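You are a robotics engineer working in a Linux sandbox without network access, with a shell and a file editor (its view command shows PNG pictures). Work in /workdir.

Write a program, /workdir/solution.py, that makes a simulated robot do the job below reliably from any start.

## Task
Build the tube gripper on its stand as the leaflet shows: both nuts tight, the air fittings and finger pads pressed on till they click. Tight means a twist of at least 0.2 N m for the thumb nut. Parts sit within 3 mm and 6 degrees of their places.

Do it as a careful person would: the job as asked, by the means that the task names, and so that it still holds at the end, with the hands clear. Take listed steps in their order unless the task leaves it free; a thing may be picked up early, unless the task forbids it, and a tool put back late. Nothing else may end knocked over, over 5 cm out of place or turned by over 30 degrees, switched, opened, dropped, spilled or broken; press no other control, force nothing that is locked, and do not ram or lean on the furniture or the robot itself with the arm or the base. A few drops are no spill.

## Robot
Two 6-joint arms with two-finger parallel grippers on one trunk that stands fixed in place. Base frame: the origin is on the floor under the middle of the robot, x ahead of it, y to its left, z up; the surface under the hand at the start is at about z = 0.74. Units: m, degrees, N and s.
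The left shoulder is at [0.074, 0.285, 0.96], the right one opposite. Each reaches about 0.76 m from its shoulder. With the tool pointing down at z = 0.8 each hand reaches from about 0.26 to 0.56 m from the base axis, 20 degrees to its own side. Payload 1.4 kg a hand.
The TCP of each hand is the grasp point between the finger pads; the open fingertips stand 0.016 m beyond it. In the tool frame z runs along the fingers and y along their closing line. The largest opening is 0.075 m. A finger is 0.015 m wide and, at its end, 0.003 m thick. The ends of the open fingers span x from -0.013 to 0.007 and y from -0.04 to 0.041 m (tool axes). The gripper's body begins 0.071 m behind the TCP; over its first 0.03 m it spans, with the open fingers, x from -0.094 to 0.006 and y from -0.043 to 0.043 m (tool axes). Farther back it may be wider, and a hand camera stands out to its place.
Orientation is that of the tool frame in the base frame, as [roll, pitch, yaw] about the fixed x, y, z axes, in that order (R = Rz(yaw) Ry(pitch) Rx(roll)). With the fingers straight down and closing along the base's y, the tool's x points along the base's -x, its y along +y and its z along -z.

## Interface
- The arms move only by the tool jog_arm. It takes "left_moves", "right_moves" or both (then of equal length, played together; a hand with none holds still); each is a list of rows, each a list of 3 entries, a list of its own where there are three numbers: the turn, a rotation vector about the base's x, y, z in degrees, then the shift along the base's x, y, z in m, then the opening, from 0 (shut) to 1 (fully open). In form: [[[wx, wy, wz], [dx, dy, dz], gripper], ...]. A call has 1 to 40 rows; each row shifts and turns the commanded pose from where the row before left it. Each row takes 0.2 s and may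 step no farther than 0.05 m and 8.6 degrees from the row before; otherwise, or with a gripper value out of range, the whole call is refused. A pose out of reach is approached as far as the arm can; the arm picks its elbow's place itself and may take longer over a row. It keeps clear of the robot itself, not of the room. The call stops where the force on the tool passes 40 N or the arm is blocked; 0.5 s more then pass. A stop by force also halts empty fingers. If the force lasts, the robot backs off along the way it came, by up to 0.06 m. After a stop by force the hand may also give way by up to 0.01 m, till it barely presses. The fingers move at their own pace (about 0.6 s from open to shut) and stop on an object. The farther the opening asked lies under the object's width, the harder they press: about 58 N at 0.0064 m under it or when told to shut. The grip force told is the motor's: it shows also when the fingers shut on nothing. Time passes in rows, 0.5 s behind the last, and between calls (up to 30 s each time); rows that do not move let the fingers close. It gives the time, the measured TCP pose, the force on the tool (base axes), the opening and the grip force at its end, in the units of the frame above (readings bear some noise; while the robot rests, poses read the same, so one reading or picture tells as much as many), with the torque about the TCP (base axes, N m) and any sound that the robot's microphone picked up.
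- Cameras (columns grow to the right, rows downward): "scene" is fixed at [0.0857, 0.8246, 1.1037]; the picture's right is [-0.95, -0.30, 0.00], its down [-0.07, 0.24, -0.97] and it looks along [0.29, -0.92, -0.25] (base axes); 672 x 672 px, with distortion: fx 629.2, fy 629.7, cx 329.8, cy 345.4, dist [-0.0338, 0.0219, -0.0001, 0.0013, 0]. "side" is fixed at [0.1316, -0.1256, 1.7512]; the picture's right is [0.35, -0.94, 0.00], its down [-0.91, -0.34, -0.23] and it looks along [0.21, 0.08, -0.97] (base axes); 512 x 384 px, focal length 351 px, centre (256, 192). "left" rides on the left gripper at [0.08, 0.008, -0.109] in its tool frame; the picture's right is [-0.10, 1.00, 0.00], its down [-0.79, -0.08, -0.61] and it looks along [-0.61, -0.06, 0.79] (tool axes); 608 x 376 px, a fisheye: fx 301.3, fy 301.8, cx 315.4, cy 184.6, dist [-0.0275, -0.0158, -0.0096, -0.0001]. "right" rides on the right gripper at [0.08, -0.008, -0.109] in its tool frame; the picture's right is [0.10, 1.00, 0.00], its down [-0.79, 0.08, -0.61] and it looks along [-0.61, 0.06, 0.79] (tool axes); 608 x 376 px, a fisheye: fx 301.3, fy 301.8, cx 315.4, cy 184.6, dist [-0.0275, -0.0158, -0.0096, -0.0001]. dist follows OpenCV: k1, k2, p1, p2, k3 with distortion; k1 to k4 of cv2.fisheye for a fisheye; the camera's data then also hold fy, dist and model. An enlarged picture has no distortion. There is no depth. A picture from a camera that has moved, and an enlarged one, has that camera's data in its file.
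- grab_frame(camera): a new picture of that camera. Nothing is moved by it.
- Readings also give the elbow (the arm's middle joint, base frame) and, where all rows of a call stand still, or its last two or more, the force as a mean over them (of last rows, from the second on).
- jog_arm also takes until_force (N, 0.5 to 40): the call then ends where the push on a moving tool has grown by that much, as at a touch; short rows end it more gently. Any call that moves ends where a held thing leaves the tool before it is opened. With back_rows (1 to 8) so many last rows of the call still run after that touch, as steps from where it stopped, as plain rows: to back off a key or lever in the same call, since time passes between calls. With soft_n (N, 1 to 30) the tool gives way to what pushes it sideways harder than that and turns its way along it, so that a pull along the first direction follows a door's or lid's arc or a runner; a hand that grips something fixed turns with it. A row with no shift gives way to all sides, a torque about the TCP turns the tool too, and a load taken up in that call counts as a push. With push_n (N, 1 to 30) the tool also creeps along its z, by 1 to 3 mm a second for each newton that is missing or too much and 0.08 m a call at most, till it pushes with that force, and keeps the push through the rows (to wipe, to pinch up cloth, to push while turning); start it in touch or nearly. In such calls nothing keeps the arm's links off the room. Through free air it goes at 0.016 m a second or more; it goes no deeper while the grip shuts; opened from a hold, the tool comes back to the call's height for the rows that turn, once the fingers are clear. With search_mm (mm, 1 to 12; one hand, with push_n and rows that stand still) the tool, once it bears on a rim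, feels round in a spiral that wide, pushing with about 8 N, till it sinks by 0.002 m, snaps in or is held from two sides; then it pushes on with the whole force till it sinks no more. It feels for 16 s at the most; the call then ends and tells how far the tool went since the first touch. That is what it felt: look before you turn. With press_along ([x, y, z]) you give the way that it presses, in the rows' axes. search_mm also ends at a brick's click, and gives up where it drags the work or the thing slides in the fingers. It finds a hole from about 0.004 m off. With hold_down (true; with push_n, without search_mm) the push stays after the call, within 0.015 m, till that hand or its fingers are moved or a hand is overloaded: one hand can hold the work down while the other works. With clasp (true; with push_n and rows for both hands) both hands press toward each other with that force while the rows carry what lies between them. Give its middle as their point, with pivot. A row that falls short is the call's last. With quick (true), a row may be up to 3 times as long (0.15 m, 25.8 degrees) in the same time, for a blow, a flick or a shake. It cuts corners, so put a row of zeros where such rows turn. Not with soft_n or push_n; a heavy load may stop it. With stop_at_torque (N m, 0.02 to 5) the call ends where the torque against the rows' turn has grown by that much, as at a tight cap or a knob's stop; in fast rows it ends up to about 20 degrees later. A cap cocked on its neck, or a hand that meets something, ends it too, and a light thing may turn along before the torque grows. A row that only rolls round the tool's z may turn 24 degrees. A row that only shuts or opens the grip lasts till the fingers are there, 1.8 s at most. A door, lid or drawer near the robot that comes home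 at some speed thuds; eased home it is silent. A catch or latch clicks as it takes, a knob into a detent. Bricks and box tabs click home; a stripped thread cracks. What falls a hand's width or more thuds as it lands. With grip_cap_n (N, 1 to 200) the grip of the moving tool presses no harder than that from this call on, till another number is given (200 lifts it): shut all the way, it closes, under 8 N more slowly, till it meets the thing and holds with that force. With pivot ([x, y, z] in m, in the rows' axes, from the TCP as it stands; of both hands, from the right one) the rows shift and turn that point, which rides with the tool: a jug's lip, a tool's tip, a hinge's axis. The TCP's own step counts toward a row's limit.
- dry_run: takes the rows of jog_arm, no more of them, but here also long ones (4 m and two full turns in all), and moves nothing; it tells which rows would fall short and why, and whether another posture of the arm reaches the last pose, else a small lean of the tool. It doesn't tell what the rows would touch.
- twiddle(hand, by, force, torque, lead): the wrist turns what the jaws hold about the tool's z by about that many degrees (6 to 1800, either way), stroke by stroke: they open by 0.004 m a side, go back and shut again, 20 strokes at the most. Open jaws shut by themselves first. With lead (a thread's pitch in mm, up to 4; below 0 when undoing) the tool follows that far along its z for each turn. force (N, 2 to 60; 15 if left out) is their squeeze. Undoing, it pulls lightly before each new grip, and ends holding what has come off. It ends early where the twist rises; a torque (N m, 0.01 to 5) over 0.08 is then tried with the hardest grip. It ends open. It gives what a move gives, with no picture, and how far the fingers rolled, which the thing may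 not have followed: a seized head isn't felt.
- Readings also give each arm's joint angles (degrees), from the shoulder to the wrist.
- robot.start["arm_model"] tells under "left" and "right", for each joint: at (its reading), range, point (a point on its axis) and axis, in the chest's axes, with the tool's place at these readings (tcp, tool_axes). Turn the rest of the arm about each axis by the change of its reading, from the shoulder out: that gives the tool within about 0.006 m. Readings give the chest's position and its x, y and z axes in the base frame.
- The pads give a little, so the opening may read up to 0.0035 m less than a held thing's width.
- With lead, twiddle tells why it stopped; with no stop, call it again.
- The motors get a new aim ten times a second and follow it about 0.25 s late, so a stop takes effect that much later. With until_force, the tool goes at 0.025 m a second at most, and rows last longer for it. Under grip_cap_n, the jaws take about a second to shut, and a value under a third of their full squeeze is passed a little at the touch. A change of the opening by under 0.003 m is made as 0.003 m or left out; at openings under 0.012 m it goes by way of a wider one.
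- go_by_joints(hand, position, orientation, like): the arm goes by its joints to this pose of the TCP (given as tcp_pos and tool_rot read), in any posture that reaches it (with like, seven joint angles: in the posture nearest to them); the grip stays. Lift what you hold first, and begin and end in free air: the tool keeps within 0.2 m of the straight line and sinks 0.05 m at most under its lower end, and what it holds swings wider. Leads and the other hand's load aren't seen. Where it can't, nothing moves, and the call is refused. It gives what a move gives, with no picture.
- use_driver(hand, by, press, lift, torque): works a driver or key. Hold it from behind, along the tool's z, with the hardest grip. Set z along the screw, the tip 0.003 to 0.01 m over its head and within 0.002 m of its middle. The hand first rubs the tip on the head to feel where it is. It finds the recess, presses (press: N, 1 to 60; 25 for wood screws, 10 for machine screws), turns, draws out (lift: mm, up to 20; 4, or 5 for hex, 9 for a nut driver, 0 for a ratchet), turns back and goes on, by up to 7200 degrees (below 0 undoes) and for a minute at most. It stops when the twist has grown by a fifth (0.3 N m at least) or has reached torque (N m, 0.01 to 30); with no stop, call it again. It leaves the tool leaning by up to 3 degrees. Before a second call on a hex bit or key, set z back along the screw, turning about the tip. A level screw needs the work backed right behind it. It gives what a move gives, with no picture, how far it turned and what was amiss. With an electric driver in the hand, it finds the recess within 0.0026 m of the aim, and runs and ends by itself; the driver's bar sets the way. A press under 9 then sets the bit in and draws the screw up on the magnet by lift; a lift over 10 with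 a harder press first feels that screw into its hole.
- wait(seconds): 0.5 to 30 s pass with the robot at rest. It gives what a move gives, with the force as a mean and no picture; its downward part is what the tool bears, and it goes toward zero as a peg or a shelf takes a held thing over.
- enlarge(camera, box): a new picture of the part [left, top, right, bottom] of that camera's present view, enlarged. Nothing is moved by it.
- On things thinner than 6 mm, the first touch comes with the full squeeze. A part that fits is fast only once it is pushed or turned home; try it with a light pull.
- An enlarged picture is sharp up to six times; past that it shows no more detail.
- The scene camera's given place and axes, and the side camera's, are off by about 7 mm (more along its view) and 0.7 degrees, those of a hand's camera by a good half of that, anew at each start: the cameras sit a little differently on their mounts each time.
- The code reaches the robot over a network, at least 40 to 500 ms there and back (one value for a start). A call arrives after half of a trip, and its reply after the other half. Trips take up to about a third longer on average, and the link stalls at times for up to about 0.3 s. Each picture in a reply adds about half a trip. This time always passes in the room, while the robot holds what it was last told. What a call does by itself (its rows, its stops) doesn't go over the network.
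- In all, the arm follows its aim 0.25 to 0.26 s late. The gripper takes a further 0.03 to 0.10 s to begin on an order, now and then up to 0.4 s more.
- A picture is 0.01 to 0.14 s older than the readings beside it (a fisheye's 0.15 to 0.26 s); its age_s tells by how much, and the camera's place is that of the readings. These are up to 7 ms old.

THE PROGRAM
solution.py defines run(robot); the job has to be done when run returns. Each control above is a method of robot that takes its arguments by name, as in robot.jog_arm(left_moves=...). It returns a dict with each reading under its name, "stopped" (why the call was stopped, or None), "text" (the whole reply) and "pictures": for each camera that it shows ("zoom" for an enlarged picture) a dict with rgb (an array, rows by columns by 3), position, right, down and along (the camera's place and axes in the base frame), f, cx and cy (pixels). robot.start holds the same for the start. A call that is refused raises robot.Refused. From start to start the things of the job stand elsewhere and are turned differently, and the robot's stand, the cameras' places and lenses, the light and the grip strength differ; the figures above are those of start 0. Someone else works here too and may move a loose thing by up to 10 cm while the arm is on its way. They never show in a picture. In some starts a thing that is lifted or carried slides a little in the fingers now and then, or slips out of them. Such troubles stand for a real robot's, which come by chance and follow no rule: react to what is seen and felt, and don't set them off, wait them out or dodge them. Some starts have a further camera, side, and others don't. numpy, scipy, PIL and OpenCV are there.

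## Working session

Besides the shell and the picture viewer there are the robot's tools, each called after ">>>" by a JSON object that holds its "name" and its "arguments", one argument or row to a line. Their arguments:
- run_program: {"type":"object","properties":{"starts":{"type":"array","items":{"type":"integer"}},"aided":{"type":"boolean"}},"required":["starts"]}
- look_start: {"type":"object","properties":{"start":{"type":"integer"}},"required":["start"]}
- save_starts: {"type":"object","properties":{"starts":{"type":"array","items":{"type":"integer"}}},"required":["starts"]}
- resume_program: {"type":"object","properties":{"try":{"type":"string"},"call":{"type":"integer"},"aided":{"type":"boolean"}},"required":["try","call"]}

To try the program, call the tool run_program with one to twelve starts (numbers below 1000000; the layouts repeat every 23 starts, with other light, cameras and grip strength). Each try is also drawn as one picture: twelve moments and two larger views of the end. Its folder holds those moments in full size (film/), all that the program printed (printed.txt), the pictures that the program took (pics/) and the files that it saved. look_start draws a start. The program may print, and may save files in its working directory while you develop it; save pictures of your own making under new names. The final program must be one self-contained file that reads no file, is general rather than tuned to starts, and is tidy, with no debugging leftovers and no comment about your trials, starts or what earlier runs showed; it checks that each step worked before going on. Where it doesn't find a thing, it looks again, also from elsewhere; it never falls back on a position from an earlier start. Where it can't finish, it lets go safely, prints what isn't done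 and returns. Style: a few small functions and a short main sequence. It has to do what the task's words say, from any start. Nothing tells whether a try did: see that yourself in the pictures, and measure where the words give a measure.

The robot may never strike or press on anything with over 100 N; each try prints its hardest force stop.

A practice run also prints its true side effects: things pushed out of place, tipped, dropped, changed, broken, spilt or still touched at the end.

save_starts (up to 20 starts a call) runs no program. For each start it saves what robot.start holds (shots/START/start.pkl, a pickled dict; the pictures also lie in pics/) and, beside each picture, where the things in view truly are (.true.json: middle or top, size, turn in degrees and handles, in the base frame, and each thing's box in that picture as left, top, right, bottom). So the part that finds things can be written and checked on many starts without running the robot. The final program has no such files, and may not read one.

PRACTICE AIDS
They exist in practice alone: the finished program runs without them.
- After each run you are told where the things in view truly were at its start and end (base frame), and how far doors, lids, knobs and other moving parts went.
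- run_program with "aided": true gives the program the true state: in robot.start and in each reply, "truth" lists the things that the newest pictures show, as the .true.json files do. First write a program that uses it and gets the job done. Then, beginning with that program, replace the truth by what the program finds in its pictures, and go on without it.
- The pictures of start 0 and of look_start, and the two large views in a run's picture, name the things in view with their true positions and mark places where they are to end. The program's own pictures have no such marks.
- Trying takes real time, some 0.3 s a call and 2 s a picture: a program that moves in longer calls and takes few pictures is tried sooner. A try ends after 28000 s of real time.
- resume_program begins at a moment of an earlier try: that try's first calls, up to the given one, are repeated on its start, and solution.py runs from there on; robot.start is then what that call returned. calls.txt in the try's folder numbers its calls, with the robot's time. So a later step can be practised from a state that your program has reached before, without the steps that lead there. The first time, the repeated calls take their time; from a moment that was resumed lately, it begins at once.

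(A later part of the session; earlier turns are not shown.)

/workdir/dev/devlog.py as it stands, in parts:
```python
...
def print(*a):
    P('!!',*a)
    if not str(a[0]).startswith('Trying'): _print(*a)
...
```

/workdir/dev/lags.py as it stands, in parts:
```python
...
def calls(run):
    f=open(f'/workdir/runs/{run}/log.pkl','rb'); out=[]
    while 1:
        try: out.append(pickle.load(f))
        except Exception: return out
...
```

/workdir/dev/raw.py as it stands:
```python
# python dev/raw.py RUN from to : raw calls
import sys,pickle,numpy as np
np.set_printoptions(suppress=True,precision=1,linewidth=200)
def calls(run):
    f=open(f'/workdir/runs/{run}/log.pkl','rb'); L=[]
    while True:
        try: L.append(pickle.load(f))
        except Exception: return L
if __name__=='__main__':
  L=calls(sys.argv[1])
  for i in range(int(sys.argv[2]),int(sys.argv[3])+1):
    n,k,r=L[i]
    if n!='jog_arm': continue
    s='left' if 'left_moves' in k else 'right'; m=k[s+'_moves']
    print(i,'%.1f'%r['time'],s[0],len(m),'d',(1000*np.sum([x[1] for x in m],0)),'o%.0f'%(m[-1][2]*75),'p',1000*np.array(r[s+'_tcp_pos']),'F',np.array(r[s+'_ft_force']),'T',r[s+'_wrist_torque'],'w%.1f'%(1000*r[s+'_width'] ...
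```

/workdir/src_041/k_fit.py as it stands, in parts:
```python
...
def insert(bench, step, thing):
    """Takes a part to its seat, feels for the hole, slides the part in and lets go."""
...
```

```bash
cd /workdir; for d in runs/041_*; do echo "== $d"; grep -E "!!|stopped|haul |\] stand \[" $d/log.txt | sed -E 's/\[\[.*//; s/; the commanded pose.*//; s/\(the readings.*//' | uniq | cut -c1-150 | head -14; done
```

```text
== runs/041_start20
[69 110s c58] stand [467.4 181.8 781.8] yaw -17.4 tilt 0.3 awk 0.5 
[193 389s c150] stand [467.4 181.8 781.8] yaw -17.4 tilt 0.3 awk 0.5 
[193 389s c160] stand [467.4 181.8 781.8] yaw -17.4 tilt 0.3 awk 0.5 
[923 1625s c314] !! The gripper is built.
== runs/041_start21
[69 105s c53] stand [528.7 209.5 781.5] yaw -90.0 tilt 0.2 awk 1.8 
[153 305s c131] stand [528.7 209.5 781.5] yaw -90.0 tilt 0.2 awk 1.8 
[153 305s c131] plan_haul now 1.8 cost 0.5 (-1, 160) 60 ['finger']
[172 331s c138] - haul -1 160
[193 354s c151] stand [493.8 225.6 782. ] yaw -68.6 tilt 0.2 awk 0.0 
[809 1447s c298]    > stopped in row 1 (left hand): the force on the tool passed its limit at 40 N 
[809 1447s c298] !! Trying again: the left arm stopped: stopped in row 1 (left hand): the force on the tool passed its limit at 40 N 
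[899 1618s c364] !! The gripper is built.
== runs/041_start22
[69 133s c51] stand [568.7 100.4 780.3] yaw -13.9 tilt 1.9 awk 15.3 
[164 423s c147] stand [568.7 100.4 780.3] yaw -13.9 tilt 1.9 awk 15.3 
[164 423s c147] plan_haul now 15.3 cost 1.3 (1, 130) 190 ['body']
[186 477s c162] - haul 1 130
[228 536s c175] stand [470.5 167.9 782.9] yaw 56.7 tilt 0.4 awk 0.0 
[691 1474s c238] !! Trying again: the sensor does not go in
[850 1760s c271]    > stopped in row 3 (right hand): the arm was blocked
[853 1768s c271]    > stopped in row 8 (right hand): the arm was blocked
[1104 2226s c358] !! The gripper is built.
== runs/041_start49
[69 112s c52] stand [526.  120.5 781.7] yaw 9.4 tilt 0.1 awk 5.3 
[164 363s c133] stand [526.  120.5 781.7] yaw 9.4 tilt 0.1 awk 5.3 
[164 363s c133] plan_haul now 5.3 cost 0.3 (-1, 140) 100 []
[164 363s c133] - haul -1 140
[193 401s c148] stand [452.7 161.  781.8] yaw -9.6 tilt 0.7 awk 0.1 
[510 1028s c223] !! Trying again: the nut has slid too far in the fingers
[1043 2038s c408] !! The gripper is built.
== runs/041_start50
[69 112s c51] stand [554.6   9.7 780.6] yaw -178.6 tilt 1.2 awk 22.1 
[193 383s c138] stand [554.6   9.7 780.6] yaw -178.6 tilt 1.2 awk 22.1 
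[193 383s c138] plan_haul now 22.1 cost 1.9 (-1, 150) 190 ['red fitting', 'pad', 'finger']
[255 504s c168] - haul -1 150
[270 526s c169]    > stopped in row 1 (left hand): the force on the tool passed its limit at 40 N 
[271 528s c169]    > stopped in row 4 (left hand): the force on the tool passed its limit at 40 N 
[272 530s c169]    > stopped in row 4 (left hand): the force on the tool passed its limit at 40 N 
[306 565s c181] stand [433.3  52.7 781.7] yaw -121.6 tilt 0.5 awk 0.2 
[415 742s c218]    > stopped in row 5 (left hand): the held thing left the tool
[415 742s c218] !! Trying again: the left arm stopped: stopped in row 5 (left hand): the held thing left the tool
[440 793s c237]    > stopped in row 8 (left hand): the held thing left the tool
[440 793s c237] !! Trying again: the left arm stopped: stopped in row 8 (left hand): the held thing left the tool
[584 1120s c266]    > stopped in row 12 (left hand): the held thing left the tool
[1091 2020s c414] !! The gripper is built.
== runs/041_start52
[69 100s c54] stand [588.9 132.9 780.2] yaw 161.9 tilt 2.7 awk 17.9 
[169 349s c146] stand [588.9 132.9 780.2] yaw 161.9 tilt 2.7 awk 17.9 
[169 349s c146] plan_haul now 17.9 cost 1.8 (-1, 130) 190 ['body', 'nut', 'dowel']
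[230 453s c180] - haul -1 130
[265 490s c191] stand [484.1 207.  780.9] yaw -136.1 tilt 0.6 awk 0.0 
[325 584s c215] !! Trying again: the dowel jams
[1021 1785s c391] !! The gripper is built.
== runs/041_start64
[69 105s c52] stand [563.9   7.4 779.7] yaw -11.6 tilt 1.9 awk 25.2 
[209 435s c160] stand [563.9   7.4 779.7] yaw -11.6 tilt 1.9 awk 25.2 
[209 435s c160] plan_haul now 25.2 cost 2.4 (1, 130) 190 ['red fitting']
[230 475s c171] - haul 1 130
[270 517s c176] plan_haul now 1.4 cost 0.2 (-1, 140) 60 []
[270 517s c176] - haul -1 140
[290 542s c190] stand [431.6  89.9 780.4] yaw 36.3 tilt 0.5 awk 0.0 
[867 1536s c284]    > stopped in row 5 (right hand): the arm was blocked
[947 1641s c293]    > stopped in row 3 (left hand): the force on the tool passed its limit at 40 N 
[1126 1945s c374] !! The gripper is built.
== runs/041_start70
[69 106s c54] stand [577.8 277.8 781.6] yaw -179.5 tilt 0.5 awk 8.7 
[218 460s c202] stand [577.8 277.8 781.6] yaw -179.5 tilt 0.5 awk 8.7 
[218 460s c202] plan_haul now 8.7 cost 0.6 (1, 190) 100 []
[218 460s c202] - haul 1 190
[247 492s c217] stand [482.3 262.6 782.6] yaw -177.0 tilt 0.9 awk 0.4 
[280 554s c234] !! Trying again: no grip gets the dowel to its place
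[534 1059s c280]    > stopped in row 10 (left hand): the force on the tool passed its limit at 40 N 
[984 1863s c473] !! The gripper is built.
== runs/041_start78
[69 121s c54] stand [531.6 197.  780.1] yaw 163.1 tilt 1.8 awk 3.9 
[171 405s c144] stand [531.6 197.  780.1] yaw 163.1 tilt 1.8 awk 3.9 
[171 405s c144] plan_haul now 3.9 cost 0.9 (-1, 200) 100 ['dowel']
[189 442s c155] - haul -1 200
[213 478s c168] stand [464.3 177.7 780.8] yaw 123.6 tilt 0.2 awk 0.0 
[589 1312s c238] !! Trying again: the sensor has slid too far in the fingers
[1051 2097s c383] !! The gripper is built.
== runs/041_start80
[69 122s c51] stand [513.6 142.5 781.9] yaw -90.7 tilt 0.2 awk 2.1 
[159 383s c149] stand [513.6 142.5 781.9] yaw -90.7 tilt 0.2 awk 2.1 
[159 383s c150] plan_haul now 2.1 cost 0.5 (-1, 140) 60 ['blue fitting']
[179 428s c161] - haul -1 140
[201 459s c173] stand [486.  172.4 782.4] yaw -74.1 tilt 1.4 awk 0.3 
[529 1221s c232]    > stopped in row 12 (left hand): the held thing left the tool
[929 1921s c361] !! The gripper is built.
== runs/041_start83
[69 106s c51] stand [457.9  59.6 782. ] yaw -90.0 tilt 0.2 awk 1.2 
[172 399s c164] stand [457.9  59.6 782. ] yaw -90.0 tilt 0.2 awk 1.2 
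[172 399s c174] stand [457.9  59.6 782. ] yaw -90.0 tilt 0.2 awk 1.2 
[887 1690s c336] !! The gripper is built.
== runs/041_start84
[69 102s c51] stand [595.1  64.6 781.2] yaw -99.6 tilt 0.0 awk 26.0 
[154 312s c128] stand [595.1  64.6 781.2] yaw -99.6 tilt 0.0 awk 26.0 
[154 312s c129] plan_haul now 26.0 cost 2.8 (-1, 170) 200 ['body', 'blue fitting', 'pad', 'nut', 'finger']
[255 468s c177] - haul -1 170
[294 506s c182] plan_haul now 1.3 cost 1.0 (1, 220) 40 ['nut']
[317 547s c190] - haul 1 220
[336 574s c203] stand [452.9  91.1 780.4] yaw -51.6 tilt 0.2 awk 1.2 
[1031 1813s c390] !! The gripper is built.
```

```bash
cd /workdir; grep -h -i -A0 "twist" runs/041_start20/log.txt | head -5 | cut -c1-300; cat dev/devlog.py | head -70
```

```text
# ======== DEV
import pickle,time,os,sys,traceback,zlib
np.set_printoptions(suppress=True,precision=2,linewidth=190)
class Log:
    def __init__(s,robot): s.r=robot; s.start=robot.start; s.n=0; s.t=0; s.Refused=robot.Refused; s.f=open('log.pkl','wb'); s.note('start',{},robot.start)
    def note(s,n,k,r):
        s.t=r.get('time',s.t); s.last=r
        pickle.dump((n,k,{a:b for a,b in r.items() if a!='pictures'}),s.f); s.f.flush()
    def __getattr__(s,n):
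        if n.startswith('__'): raise AttributeError(n)
        def f(**k):
            r=getattr(s.r,n)(**k); s.n+=1; s.note(n,k,r)
            for l in r.get('text','').split('\n'):
                if n not in('enlarge','grab_frame') and l and not l.startswith(('time','left_','right_','left joints','right joints','chest','truth','stops so')): P('   >',l[:200])
            return r
        return f
R=None; BASE=0; BENCH=[None]; NV=[0]; LAST=[None]; LASTFIT=[]
LOGF=open('log.txt','w')
def P(*a): _print(f'[{R.n+BASE} {R.t:.0f}s c{time.process_time():.0f}]',*a,flush=True,file=LOGF)
_print=print
def print(*a):
    P('!!',*a)
    if not str(a[0]).startswith('Trying'): _print(*a)
def check(b,name):
    os.makedirs('ck',exist_ok=True); pickle.dump(state(b),open(f'ck/{R.n+BASE}.pkl','wb')); P('CHECK',name,R.n+BASE)
def wrap(name,owner=None):
    def deco(h):
        g=getattr(owner,name) if owner else globals()[name]
        f=lambda *a,**k:h(g,*a,**k)
        setattr(owner,name,f) if owner else globals().__setitem__(name,f)
    return deco
@wrap('shoot',Arm)
def _(g,self,point,radius):
    v=g(self,point,radius); NV[0]+=1; v.id=NV[0]; os.makedirs('v',exist_ok=True); p=R.last['pictures']['zoom']; LAST[0]=v
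    cv2.imwrite(f'v/{v.id}.png',p['rgb'][:,:,::-1],[16,1]); pickle.dump(dict(pic={k:x for k,x in p.items() if k!='rgb'},side=self.side,q=self.q,width=self.width,n=R.n,point=point,radius=radius,state=state(BENCH[0])),open(f'v/{v.id}.pkl','wb')); return v
def snap(view,things,name,others=()):
    im=np.uint8(view.rgb.clip(0,255)).copy()
    for t,col in zip(things,[(0,255,0),(255,0,255),(0,255,255)]*9):
        for x,y in outline(view,t.shape,t.T,planes_of(o for o in list(things)+list(others) if o is not t))[1].round().astype(int): im[y,x]=col
    os.makedirs('s',exist_ok=True); cv2.imwrite(f's/{view.id:03d}_{name.replace(" ","")}.jpg',im[:,:,::-1],[1,88])
@wrap('match')
def _(g,view,*a):
    f=g(view,*a); LASTFIT[:]=[view,f]; return f
@wrap('inspect')
def _(g,b,t,*a):
    p=t.middle(); ok=g(b,t,*a); f=match(LAST[0],t,b.without(t),2,spread(2,1)); snap(LAST[0],[t],t.kind+('' if ok else '_NO'))
    P('inspect',t.kind,ok,'v',LAST[0].id,t.middle().round(1),'moved',norm(t.middle()-p).round(1),'tilt',angle(t.T[:3,2],Z).round(),'sup %.2f col %.2f credit %.2f'%(f.support,f.colour,credit(LAST[0],t.kind,f,b.without(t)))); return ok
def fitlog(name,t,T0,T1,others):
    v,f=LASTFIT; u=Thing(t.kind,f.T); u.shape=t.shape; snap(v,[u],name+'_'+t.kind,others)
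    P('  ',name,t.kind,'v',v.id,'sup %.2f col %.2f'%(f.support,f.colour),'turn',gap(T0,T1)[:3].round(1),'shift',(t.middle(T1)-t.middle(T0)).round(1))
@wrap('observe')
def _(g,b,arm,t):
    T0=t.T
    try: return g(b,arm,t)
    finally: fitlog('obs',t,T0,t.T,b.without(t))
@wrap('feel_hold')
def _(g,b,arm):
    T0=arm.hold; g(b,arm); fitlog('hold',arm.load,T0,arm.hold,b.without(arm.load))
@wrap('fit_stand')
def _(g,b,*a):
    t=b.one('stand'); T0=t.T
    try: return g(b,*a)
    finally: fitlog('fit',t,T0,t.T,b.without(t))
@wrap('plan')
def _(g,b,t,*a,**k):
    m=g(b,t,*a,**k); P('plan',t.kind,t.middle().round(),m.arm.side,'skew',gap(np.eye(4),m.skew)[:3].round(),'w',m.width,'open',m.opening,m.release,'tilt',angle((t.T@m.grip)[:3,2],-Z).round(),angle((m.T@m.grip)[:3,2],-Z).round(),'q',m.arm.reach(t.T@m.grip).round(),m.arm.reach(m.T@m.grip).round(),'final' if m.final else ('stage',m.T[:3,3].round(),angle(m.T[:3,2],Z).round())); return m
def lag(a): return (joints(a.base,a.told)-a.q).round(1)
@wrap('anchor',Arm)
def _(g,a):
```

```bash
cd /workdir; sl(){ awk -F'[][ ]' -v A=$2 -v B=$3 '{n=$2+0} (n>=A&&n<=B)' runs/$1/log.txt | cut -c1-210; }; sl 041_start22 825 858; python dev/raw.py 041_start22 845 856 | cut -c1-200; echo; sl 041_start64 850 872;  python dev/raw.py 041_start64 862 870 | cut -c1-200
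```

```text
[827 1727s c269]    hold blue fitting v 141 sup 0.87 col 0.80 turn [0. 0. 0.] shift [ 0.   0.1 -0.1]
[831 1732s c270]    fit stand v 142 sup 0.68 col 0.90 turn [-0.  0.  0.] shift [-0.2  0.4 -0. ]
[836 1740s c270]     push [-0. -0. -7.] left [ 0.5  1.5 11.4] F [-4.7, -4.0, 9.6] w 12.5
[840 1745s c270]    hold blue fitting v 143 sup 0.84 col 0.79 turn [ 0.1 -0.   0. ] shift [-0.1  0.   0.2]
[844 1750s c271]    fit stand v 144 sup 0.67 col 0.88 turn [ 0.  -0.1 -0.2] shift [ 0.1 -0.4 -0.1]
[849 1758s c271]     push [-0. -0. -7.] left [-0.5 -0.5  3. ] F [-0.9, -1.6, 7.9] w 12.5
[850 1760s c271]    > stopped in row 3 (right hand): the arm was blocked; the commanded pose is now the measured one
[850 1760s c271]     push [ -0.  -0. -10.] left [-0.6 -2.1 -0.6] F [1.8, 0.6, 0.1] w 12.5
[851 1763s c271]     push [-0. -0. -7.] left [ 0.1 -0.6  2.7] F [2.1, 1.0, 8.2] w 12.5
[853 1768s c271]    > stopped in row 8 (right hand): the arm was blocked; the commanded pose is now the measured one
[854 1769s c271]     push_home moved [-0.4 -1.4 -4.5]
[858 1775s c271]    anchor before [-0.1 -0.8 -0.2 -0.9 -0.2  0. ] after [ 0.2 -0.1  0.1 -0.1  0.   0. ]
845 1752.5 r 1 d [ 0.  -0.6 -4.1] o0 p [508.  155.9 884. ] F [-0.2 -0.1  0.2] T [-0.03, 0.05, 0.03] w12.5  
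846 1753.6 r 1 d [0.  0.2 2. ] o0 p [508.2 156.1 884.7] F [ 0.3  1.  -1.2] T [0.03, -0.01, -0.01] w12.5  
847 1754.8 r 1 d [0.  0.1 1.6] o0 p [508.6 156.2 884.1] F [ 2.7  1.7 -0.6] T [0.04, 0.02, 0.04] w12.5  
848 1755.9 r 1 d [-0.3  0.1  1.9] o0 p [508.1 155.8 883.8] F [ 7.2  7.2 -2.3] T [0.07, -0.05, 0.01] w12.5  
849 1758.5 r 8 d [-26.  -26.3 -78.8] o0 p [506.  154.2 872.9] F [-0.9 -1.6  7.9] T [0.05, -0.03, -0.01] w12.5  
850 1760.5 r 3 d [-13.3 -13.2 -25.5] o0 p [507.5 154.3 875.1] F [1.8 0.6 0.1] T [0.0, 0.01, 0.05] w12.5 stopped in row 3 (right hand): the arm w 
851 1762.9 r 7 d [-25.5 -24.3 -66.5] o0 p [506.5 154.1 872.4] F [2.1 1.  8.2] T [0.01, 0.04, 0.03] w12.5  
852 1765.0 r 6 d [-13.4 -13.2 -25.9] o0 p [505.1 154.  870.1] F [-4.4 -4.8  9.7] T [0.08, -0.14, 0.07] w12.5  
853 1768.1 r 8 d [-19.7 -19.3 -31.7] o0 p [507.8 154.6 873.2] F [ 0.3 -0.4  1. ] T [-0.11, 0.0, 0.0] w12.5 stopped in row 8 (right hand): the arm w 
854 1769.2 r 1 d [0. 0. 0.] o0 p [507.8 154.5 873.2] F [-1.  -0.2  1.7] T [0.06, -0.04, 0.04] w12.5  
855 1771.0 r 3 d [ 0.  -0.1  0. ] o30 p [508.  154.4 873.6] F [-0.9 -0.7  0.5] T [0.08, -0.04, 0.07] w29.5  
856 1772.4 r 2 d [ 0.6 -0.6 30. ] o30 p [504.7 151.8 890.1] F [-0.9 -1.4 -1.2] T [0.09, -0.09, 0.05] w29.5  

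[851 1514s c284]     push [-0. -0. -7.] left [0.2 0.6 8.3] F [-1.9, -3.1, 9.0] w 12.4
[855 1519s c284]     push [-0. -0. -7.] left [-0.5 -0.9  8.5] F [5.1, 1.6, 8.0] w 12.4
[860 1525s c284]     push [-0. -0. -7.] left [ 0.5 -0.1  4.5] F [-0.3, -0.2, 7.3] w 12.4
[861 1526s c284]     push [ -0.  -0. -10.] left [0.4 0.4 2.8] F [2.3, 0.7, 9.8] w 12.4
[862 1527s c284]     push [-0. -0. -7.] left [-0.3  0.  -0.2] F [4.3, 1.3, 5.0] w 12.4
[867 1536s c284]    > stopped in row 5 (right hand): the arm was blocked; the commanded pose is now the measured one
[868 1536s c284]     push_home moved [-0.2 -0.3 -3.4]
[872 1541s c285]    anchor before [-0.1 -0.9  0.2 -1.  -1.6  0.1] after [ 0.  -0.1  0.2 -0.1  0.   0.1]
862 1527.3 r 2 d [ 3.2  7.3 21. ] o0 p [471.3  65.4 870.8] F [4.3 1.3 5. ] T [0.12, 0.04, 0.0] w12.4  
863 1528.7 r 4 d [ -3.   -7.2 -18.3] o0 p [471.3  65.3 869. ] F [-6.5 -2.7  7.9] T [0.12, 0.05, -0.06] w12.4  
864 1530.3 r 5 d [ -4.7 -10.5 -23.7] o0 p [471.8  65.1 867.8] F [ 5.1  1.7 12.8] T [0.09, 0.06, -0.04] w12.4  
865 1531.8 r 5 d [ -5.6 -11.5 -22.7] o0 p [471.2  65.1 865.5] F [ 1.1  0.9 16.6] T [0.15, 0.14, -0.02] w12.4  
866 1533.4 r 5 d [ -6.3 -12.3 -21.7] o0 p [470.2  64.9 863.6] F [-1.  -0.7 19.7] T [0.39, 0.24, -0.06] w12.4  
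867 1535.5 r 5 d [ -7.  -13.2 -20.5] o0 p [471.1  66.3 870.6] F [-2.6 -0.6  0.4] T [0.0, -0.08, 0.04] w12.4 stopped in row 5 (right hand): the arm w 
868 1536.3 r 1 d [0. 0. 0.] o0 p [471.3  66.2 870.6] F [-5.2 -1.7  1.4] T [0.15, 0.0, -0.02] w12.4  
869 1537.7 r 3 d [ 0.2 -0.1  0. ] o25 p [472.2  64.9 867.8] F [-4.  -2.2  0.1] T [0.09, 0.01, 0.03] w24.4  
870 1538.7 r 2 d [ 0.2 -0.2 30. ] o25 p [469.   63.3 889.2] F [-11.8  -5.5  -0.5] T [0.11, -0.06, 0.01] w24.4  
```

```bash
cd /workdir; sl(){ awk -F'[][ ]' -v A=$2 -v B=$3 '{n=$2+0} (n>=A&&n<=B)' runs/$1/log.txt | cut -c1-210; }; sl 041_start21 795 815; python dev/raw.py 041_start21 800 813 | cut -c1-200; echo; sl 041_start64 935 950;  python dev/raw.py 041_start64 940 950 | cut -c1-200; echo;  sl 041_start70 520 540;  python dev/raw.py 041_start70 530 537 | cut -c1-200
```

```text
[795 1410s c280]    > heard: snap
[795 1410s c280]     push [ -0.  -0. -10.] left [0.3 1.2 1. ] F [-3.4, -1.9, 9.2] w 19.4
[796 1411s c280]     push [-0. -0. -7.] left [0.3 0.  0. ] F [-1.7, -1.2, 5.5] w 19.4
[797 1412s c280]     push_home moved [-0.6 -0.3  0.3]
[802 1420s c281]    fit stand v 149 sup 0.68 col 0.91 turn [0.1 0.2 0.1] shift [ 1.2 -1.3 -1.2]
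[802 1420s c281] sighted pad [ 0.5 -0.3 -0.   0.5  0.9 -1. ]
[802 1420s c281] DONE pad failures 0 90s
[802 1420s c281] CHECK step 13 pad 802
[802 1420s c281] - insert
[802 1420s c298] plan pad [372. 211. 759.] left skew [-12.   4.   3.] w 20 open 39.0 36.0 tilt 30.0 45.0 q [-25.  64.  69.  74. -10.  19.] [ 13.  17. 155. -30.  30.  36.] ('stage', array([363., 310., 753.]), np
[802 1420s c298] - pick
[805 1442s c298]    obs pad v 150 sup 0.87 col 0.99 turn [-0.  -0.6 -1.7] shift [-2.7  0.9  1.7]
[809 1447s c298]    > stopped in row 1 (left hand): the force on the tool passed its limit at 40 N (the readings are from after the stop); the commanded pose is now the measured one
[809 1447s c298] - recover
[809 1447s c298] !! Trying again: the left arm stopped: stopped in row 1 (left hand): the force on the tool passed its limit at 40 N (the readings are from after the stop); the commanded pose is now the measure
[811 1450s c299] - survey
[813 1452s c299]    anchor before [-0.1 -0.4 -0.3  0.  -0.   0.1] after [-0. -0.  0. -0.  0. -0.]
800 1419.0 l 18 d [-7.3 -9.3 31.4] o0 p [480.4 236.7 989.3] F [-2.2  1.  -1.5] T [-0.12, -0.04, 0.0] w0.0  
803 1441.2 l 13 d [-103.1  -42.9 -172.6] o39 p [378.  192.8 820.1] F [-7.   4.9 -0.5] T [-0.11, -0.02, -0.01] w39.1  
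806 1443.6 l 2 d [  0.    2.5 -23.5] o39 p [378.  195.5 799.3] F [ 2.8 -1.2  0. ] T [0.1, 0.01, 0.01] w39.1  
807 1444.4 l 1 d [-0.3  0.4 -2.7] o39 p [378.2 195.1 795.5] F [-0.8  0.9  1.2] T [0.03, 0.0, 0.04] w39.1  
808 1446.2 l 6 d [  1.    0.6 -30.1] o39 p [378.9 196.1 765.2] F [-2.5  1.4  2.5] T [0.02, -0.01, 0.0] w39.1  
809 1447.1 l 1 d [0 0 0] o0 p [379.9 195.9 766. ] F [ 2.2 -1.1 -0.7] T [0.05, 0.03, 0.01] w18.4 stopped in row 1 (left hand): the force  
810 1448.5 l 3 d [0. 0. 0.] o26 p [378.9 196.  766.2] F [-2.1  1.   0.9] T [-0.01, -0.01, 0.0] w26.2  
811 1449.7 l 3 d [-1.8 -0.8 40.2] o26 p [375.7 196.9 803.2] F [ 0.2 -0.7 -2.4] T [-0.03, -0.07, -0.03] w26.2  

[936 1628s c293]    fit stand v 161 sup 0.69 col 0.75 turn [-0.2  0.3  0.3] shift [-0.2  1.9 -0.7]
[941 1633s c293]     push [-0. -0. -3.] left [-0.3  0.1  1.8] F [8.2, -3.0, 2.9] w 0.0
[947 1641s c293]    > heard: snap
[947 1641s c293]    > stopped in row 3 (left hand): the force on the tool passed its limit at 40 N (the readings are from after the stop); the commanded pose is now the measured one
[948 1642s c293]     push_home moved [-3.3  0.5 -6.5]
940 1631.8 l 1 d [ 0.6 -0.4  1.2] o0 p [467.9  65.8 894.8] F [ 0.9 -0.2 -1.5] T [-0.05, 0.0, 0.01] w0.0  
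941 1632.8 l 2 d [ -2.2   3.1 -15.5] o0 p [467.8  66.  891.2] F [ 8.2 -3.   2.9] T [-0.05, 0.09, -0.01] w0.0  
942 1634.4 l 5 d [ -6.1   8.1 -24. ] o0 p [468.6  68.1 889.2] F [-0.4 -0.6  8.5] T [0.05, 0.05, -0.01] w0.0  
943 1635.8 l 3 d [ -4.1   4.8 -13.3] o0 p [465.8  67.1 887.7] F [-4.6  2.9 10.6] T [-0.08, -0.02, -0.05] w0.0  
944 1637.0 l 3 d [ -4.4   5.1 -13. ] o0 p [465.9  67.9 886.8] F [-1.3  1.2 14.7] T [-0.06, 0.02, -0.01] w0.0  
945 1638.2 l 3 d [ -4.8   5.2 -12.7] o0 p [465.4  67.8 885.9] F [ 2.1  0.  18.4] T [0.02, 0.03, -0.04] w0.0  
946 1639.4 l 3 d [ -5.1   5.4 -12.4] o0 p [464.9  69.1 884. ] F [ 0.8 -0.8 21.2] T [0.07, -0.01, -0.02] w0.0  
947 1640.8 l 3 d [ -5.5   5.5 -12. ] o0 p [464.5  66.7 885.2] F [-8.5  2.3  1.8] T [-0.02, -0.06, 0.03] w0.0 stopped in row 3 (left hand): the force  snap
948 1641.5 l 1 d [0. 0. 0.] o0 p [464.7  66.2 885.6] F [-2.3  0.3  1.4] T [-0.07, -0.01, 0.0] w0.0  
949 1642.6 l 2 d [ 0.8  0.1 30. ] o0 p [464.2  68.4 910. ] F [ 0.3  0.9 -0.9] T [-0.08, -0.04, 0.0] w0.0  

[521 1009s c278]    fit stand v 111 sup 0.57 col 0.57 turn [ 0.6 -0.  -0.1] shift [ 1.6 -0.7 -0.4]
[521 1009s c278] sighted nut [-0.7 -1.7 -0.2  0.1  0.6  6.1]
[521 1009s c278] - screw
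[524 1016s c280]    fit stand v 112 sup 0.56 col 0.84 turn [-0.2 -0.1 -0.4] shift [-0.9 -1.   1.3]
[534 1059s c280]    > stopped in row 10 (left hand): the force on the tool passed its limit at 40 N (the readings are from after the stop); the commanded pose is now the measured one
530 1037.4 l 26 d [0. 0. 0.] o20 p [417.7 263.8 810.8] F [-0.4 -2.3  0.3] T [-0.16, 0.21, 0.07] w24.7  
531 1043.6 l 26 d [0. 0. 0.] o20 p [417.2 264.4 811. ] F [-0.6 -2.4  0.8] T [-0.13, 0.21, 0.04] w24.4  
532 1049.9 l 26 d [-0.  0.  0.] o20 p [417.3 264.1 811.1] F [ 2.  -1.7 -0.6] T [-0.17, 0.28, 0.04] w24.6  
533 1056.1 l 26 d [-0.  0.  0.] o20 p [417.3 264.1 810.9] F [-1.2 -2.2  2.2] T [-0.16, 0.24, 0.09] w24.6  
534 1058.8 l 26 d [-0.  0.  0.] o20 p [413.6 260.6 812. ] F [-0.6 -1.   0.9] T [0.0, 0.01, 0.1] w34.6 stopped in row 10 (left hand): the force 
535 1066.8 l 32 d [-5.2 -5.3  2.2] o16 p [415.7 257.6 820.3] F [ 3.9 -3.6  0.6] T [-0.16, 0.04, 0.09] w24.2  
536 1071.2 l 17 d [ 2.4 10.9 -8. ] o20 p [417.9 263.2 813.2] F [-0.5 -3.3  0.4] T [-0.07, 0.23, 0.1] w24.6  
537 1077.5 l 26 d [0. 0. 0.] o20 p [417.7 263.3 812.9] F [-0.6 -4.3  0.3] T [-0.12, 0.17, 0.1] w24.4  
```

```bash
cd /workdir; cat > /tmp/tw.py <<'E'
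import sys,glob; sys.path.insert(0,'/workdir/dev'); from raw import calls; import numpy as np
for d in sorted(glob.glob('/workdir/runs/%s_*'%sys.argv[1])):
    L=calls(d.split('/')[-1]); seq=[]; out=[]
    for n,k,r in L:
        if n!='jog_arm': continue
        s='left' if 'left_moves' in k else 'right'; m=k[s+'_moves']; o=round(m[-1][2]*75)
        if o in(16,20) and any(round(x[2]*75)==35 for x in m): seq.append(r[s+'_wrist_torque'][2])
        elif seq and o==35 and len(m)<5:
            out.append('n%d base%.2f %s'%(len(seq),np.median(seq[:-4] or [0]),seq[-4:])); seq=[]
    print(d[14:],' | '.join(out))
E
python /tmp/tw.py 041
```

```text
041_start20 n24 base0.09 [0.35, 0.36, 0.38, 0.35] | n56 base0.09 [0.09, 0.48, 0.37, 0.69]
041_start21 n45 base0.09 [0.28, 0.3, 0.57, 0.49] | n42 base0.08 [0.16, 0.4, 0.62, 0.54]
041_start22 n28 base0.09 [0.1, 0.24, 0.49, 0.65] | n28 base0.11 [0.09, 0.49, 0.59, 0.58]
041_start49 n24 base0.11 [0.46, 0.42, 0.38, 0.47] | n48 base0.12 [0.18, 0.43, 0.53, 0.5]
041_start50 n40 base0.12 [0.18, -0.01, 0.71, 0.47] | n36 base0.07 [0.25, 0.28, 0.4, 0.41]
041_start52 n34 base0.10 [0.26, 0.3, 0.73, 0.4] | n35 base0.09 [0.07, 0.28, 0.5, 0.59]
041_start64 n32 base0.08 [0.12, 0.39, 0.46, 0.49] | n30 base0.12 [0.17, 0.43, 0.51, 0.46]
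041_start70 n52 base0.12 [0.57, 0.34, 0.42, 0.46] | n25 base0.10 [0.37, 0.51, 0.37, 0.5]
041_start78 n47 base0.10 [0.3, 0.41, 0.46, 0.58] | n48 base0.08 [0.31, 0.54, 0.4, 0.53]
041_start80 n38 base0.09 [0.28, 0.3, 0.63, 0.58] | n58 base0.11 [0.15, -0.05, 0.61, 0.49]
041_start83 n45 base0.10 [0.23, 0.4, 0.59, 0.48] | n53 base0.10 [0.23, 0.43, 0.51, 0.78]
041_start84 n21 base0.07 [0.18, 0.37, 0.52, 0.42] | n68 base0.13 [0.34, 0.51, 0.29, 0.5]
```

```bash
cd /workdir; awk 'length>120 {print FILENAME": "FNR": "length}' src/*.py | wc -l; cat src/a_math.py src/b_shape.py
```

```text
25
"""Builds the tube gripper on its stand. Lengths are in mm, angles in degrees, forces in N."""
import collections
import contextlib
import copy
import functools
import itertools
import operator

import cv2
import numpy as np
from numpy.linalg import inv, norm, solve
from scipy.spatial import ConvexHull
from scipy.spatial.transform import Rotation

X, Y, Z = np.eye(3)
TABLE, BOARD, TALLEST = 740, 750, 870
by_first, by_merit = operator.itemgetter(0), operator.attrgetter("merit")


class Trouble(Exception):
    """A step that did not work out."""


class Stopped(Trouble):
    """A move that the robot ended early."""


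class Unreachable(Trouble):
    """A place that no hand gets at."""


# ---------------------------------------------------------------- poses

def pose(turn=(0, 0, 0), shift=(0, 0, 0)):
    """4x4 poses from rotation vectors and shifts; either may be an array of them."""
    w, shift = np.broadcast_arrays(np.radians(turn), shift)
    angle = norm(w, axis=-1)[..., None, None] + 1e-12
    k = np.cross(np.eye(3), w[..., None, :]) / angle
    T = np.zeros(w.shape[:-1] + (4, 4))
    T[..., :3, :3] = np.eye(3) + np.sin(angle) * k + (1 - np.cos(angle)) * k @ k
    T[..., :3, 3], T[..., 3, 3] = shift, 1
    return T


def spin(axis, angle):
    return pose(np.multiply.outer(angle, axis))


def at(x=0, y=0, z=0):
    return pose(shift=np.stack(np.broadcast_arrays(x, y, z), -1))


def about(point, T):
    """The same turn, about another point."""
    return at(*point) @ T @ at(*-point)


def nudge(step):
    """The pose of a 6-vector: turn, then shift."""
    return pose(step[..., :3], step[..., 3:])


def gap(A, B):
    """The 6-vector that leads from pose A to pose B, in the axes of A."""
    D = inv(A) @ B
    return np.concatenate([Rotation.from_matrix(D[..., :3, :3]).as_rotvec(degrees=True), D[..., :3, 3]], -1)


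def place(T, points):
    return points @ np.swapaxes(T[..., :3, :3], -1, -2) + T[..., None, :3, 3]


def unit(v):
    return v / (norm(v, axis=-1, keepdims=True) + 1e-12)


def angle(a, b):
    return np.degrees(np.arccos(np.clip((unit(a) * unit(b)).sum(-1), -1, 1)))


def heading(v):
    return np.degrees(np.arctan2(v[..., 1], v[..., 0]))


def facing(axis):
    """The least turn that brings z onto the axis."""
    return pose(unit(np.cross(Z, axis) + 1e-9 * X) * angle(Z, axis)[..., None])


def downward(yaw, pitch=0, roll=0):
    """The tool pointing down, leaning by pitch towards the heading yaw, with its camera behind it."""
    return spin(Z, yaw) @ spin(X, roll) @ spin(Y, 180 - np.asarray(pitch))


def lifted(T, height):
    """Tool poses raised by a height in the plane of the fingers, which so slide past what lies between them."""
    closing = T[..., :3, 1]
    up = Z - closing * closing[..., 2:].clip(-0.7, 0.7)
    return pose(shift=np.asarray(height)[..., None] * up / up[..., 2:]) @ T


# ---------------------------------------------------------------- kinematics

AXES = np.array([Z, Y, Y, Y, X, Z])
LINKS = at(*np.array([[20, 0, 0], [0, 0, 264], [-60, 0, 245], [0, 0, 73.9], [0, 0, 0], [44.1, 0, 166.5]]).T)
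LOW, HIGH = np.array([[-148, -88, 2, -88, -88, -118], [148, 118, 175, 88, 88, 118]])
STRAIGHTEST = 33
STIFFNESS = np.radians([80e3, 80e3, 80e3, 10e3, 10e3, 10e3])


def frames(base, q):
    """The frames of the six joints, before each one turns, and last that of the tool."""
    chain = [at(*base)]
    for i, axis in enumerate(AXES):
        chain.append(chain[-1] @ spin(axis, q[..., i]) @ LINKS[i])
    return chain


def joints(base, T):
    """The joint angles for tool poses; not a number where the arm is too short."""
    wrist = T[..., :3, :] @ [-44.1, 0, -166.5, 1] - base
    yaw = heading(wrist)
    R = spin(Z, -yaw) @ T
    pitch, side = np.arctan2(R[..., 0, 2], R[..., 2, 2]) % (2 * np.pi), np.arcsin(-R[..., 1, 2].clip(-1, 1))
    roll = heading((spin(X, -np.degrees(side)) @ spin(Y, -np.degrees(pitch)) @ R)[..., 0])
    r, z = norm(wrist[..., :2], axis=-1) - 20 - 73.9 * np.sin(pitch), wrist[..., 2] - 73.9 * np.cos(pitch)
    upper, fore = 264, np.hypot(60, 245)
    cosine = (r * r + z * z - upper ** 2 - fore ** 2) / (2 * upper * fore)
    bend = np.arccos(np.where(abs(cosine) < 1, cosine, np.nan))
    shoulder = np.arctan2(r, z) - np.arctan2(fore * np.sin(bend), upper + fore * np.cos(bend))
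    elbow = bend + np.arctan2(60, 245)
    return np.stack([yaw, *np.degrees([shoulder, elbow, pitch - shoulder - elbow, side]), roll], -1)


# ---------------------------------------------------------------- shapes

def rect(width, depth, z, x=0, y=0):
    return np.array([[-1, -1, 0], [1, -1, 0], [1, 1, 0], [-1, 1, 0]]) * [width / 2, depth / 2, 0] + [x, y, z]


def ring(diameter, z, x=0, y=0, corners=20):
    return place(spin(Z, np.arange(corners) * 360 / corners), X[None] * diameter / 2)[:, 0] + [x, y, z]


def slab(width, depth, bottom, top, x=0, y=0):
    return np.vstack([rect(width, depth, z, x, y) for z in (bottom, top)])


def rod(diameter, bottom, top, x=0, y=0, corners=20):
    return np.vstack([ring(diameter, z, x, y, corners) for z in (bottom, top)])


class Shape:
    """Convex solids (corners, colour) and flat marks (outline, colour), as bounding planes and sample points."""

    def __init__(self, solids=(), marks=(), step=2):
        self.solids, self.marks, self.step = list(solids), list(marks), step
        self.planes, self.edges, self.faces = [], [np.zeros((0, 12))], [np.zeros((0, 7))]
        for corners, colour in self.solids:
            self.add_solid(ConvexHull(corners), colour)
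        for outline, colour in self.marks:
            normal = unit(np.cross(outline[1] - outline[0], outline[2] - outline[1]))
            for a, b in zip(outline, np.roll(outline, 1, 0)):
                self.add_edge(a, b, normal, normal)
            for triangle in zip(outline[1:], outline[2:], itertools.repeat(outline[0])):
                self.add_face(np.array(triangle), normal, colour)
        self.edges, self.faces = np.vstack(self.edges), np.vstack(self.faces)
        self.corners = np.vstack([corners for corners, _ in self.solids + self.marks])
        self.middle = (self.corners.min(0) + self.corners.max(0)) / 2
        self.radius = norm(self.corners - self.middle, axis=1).max()

    def add_solid(self, hull, colour):
        self.planes.append(np.unique(hull.equations.round(6), axis=0))
        normals = hull.equations[:, :3]
        for i, triangle in enumerate(hull.simplices):
            self.add_face(hull.points[triangle], normals[i], colour)
            for k, j in enumerate(hull.neighbors[i]):
                if j > i and normals[i] @ normals[j] < 0.9999:
                    self.add_edge(*hull.points[np.delete(triangle, k)], normals[i], normals[j])

    def add_edge(self, a, b, first, second):
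        count = int(norm(b - a) / self.step + len(self.edges) * 0.618 % 1)
        points = a + (np.arange(count)[:, None] + 0.5) / max(count, 1) * (b - a)
        self.edges.append(np.c_[points, np.tile(np.r_[unit(b - a), first, second], (count, 1))])

    def add_face(self, triangle, normal, colour):
        count = int(norm(np.cross(*(triangle[1:] - triangle[0]))) / (4 * self.step ** 2) + len(self.faces) * 0.618 % 1)
        u, v = np.sqrt((np.arange(count) + 0.5) / max(count, 1)), (np.arange(count) * 0.618 + 0.5) % 1
        points = np.c_[1 - u, u * (1 - v), u * v] @ triangle
        self.faces.append(np.c_[points, np.tile(np.r_[normal, colour], (count, 1))])

    def planes_at(self, T):
        return [planes @ inv(T) for planes in self.planes]


def outside(solids, points):
    """How far each point lies outside all the solids, each given by its planes."""
    if not solids:
        return np.full(points.shape[:-1], 999.0)
    planes = np.vstack(solids)
    starts = np.cumsum([0] + [len(p) for p in solids[:-1]])
    return np.maximum.reduceat(points @ planes[:, :3].T + planes[:, 3], starts, -1).min(-1)


def hidden(solids, points, eye, margin=-0.25):
    """Which points the solids, grown by the margin, hide from the eye."""
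    if not solids or not len(points):
        return np.zeros(len(points), bool)
    planes = np.vstack(solids)
    starts = np.cumsum([0] + [len(p) for p in solids[:-1]])
    rate = (eye - points) @ planes[:, :3].T + 1e-9
    cross = (margin - points @ planes[:, :3].T - planes[:, 3]) / rate
    enter = np.maximum.reduceat(np.where(rate < 0, cross, 0), starts, 1).clip(0)
    return (enter < np.minimum.reduceat(np.where(rate > 0, cross, 1), starts, 1).clip(max=1)).any(1)
```

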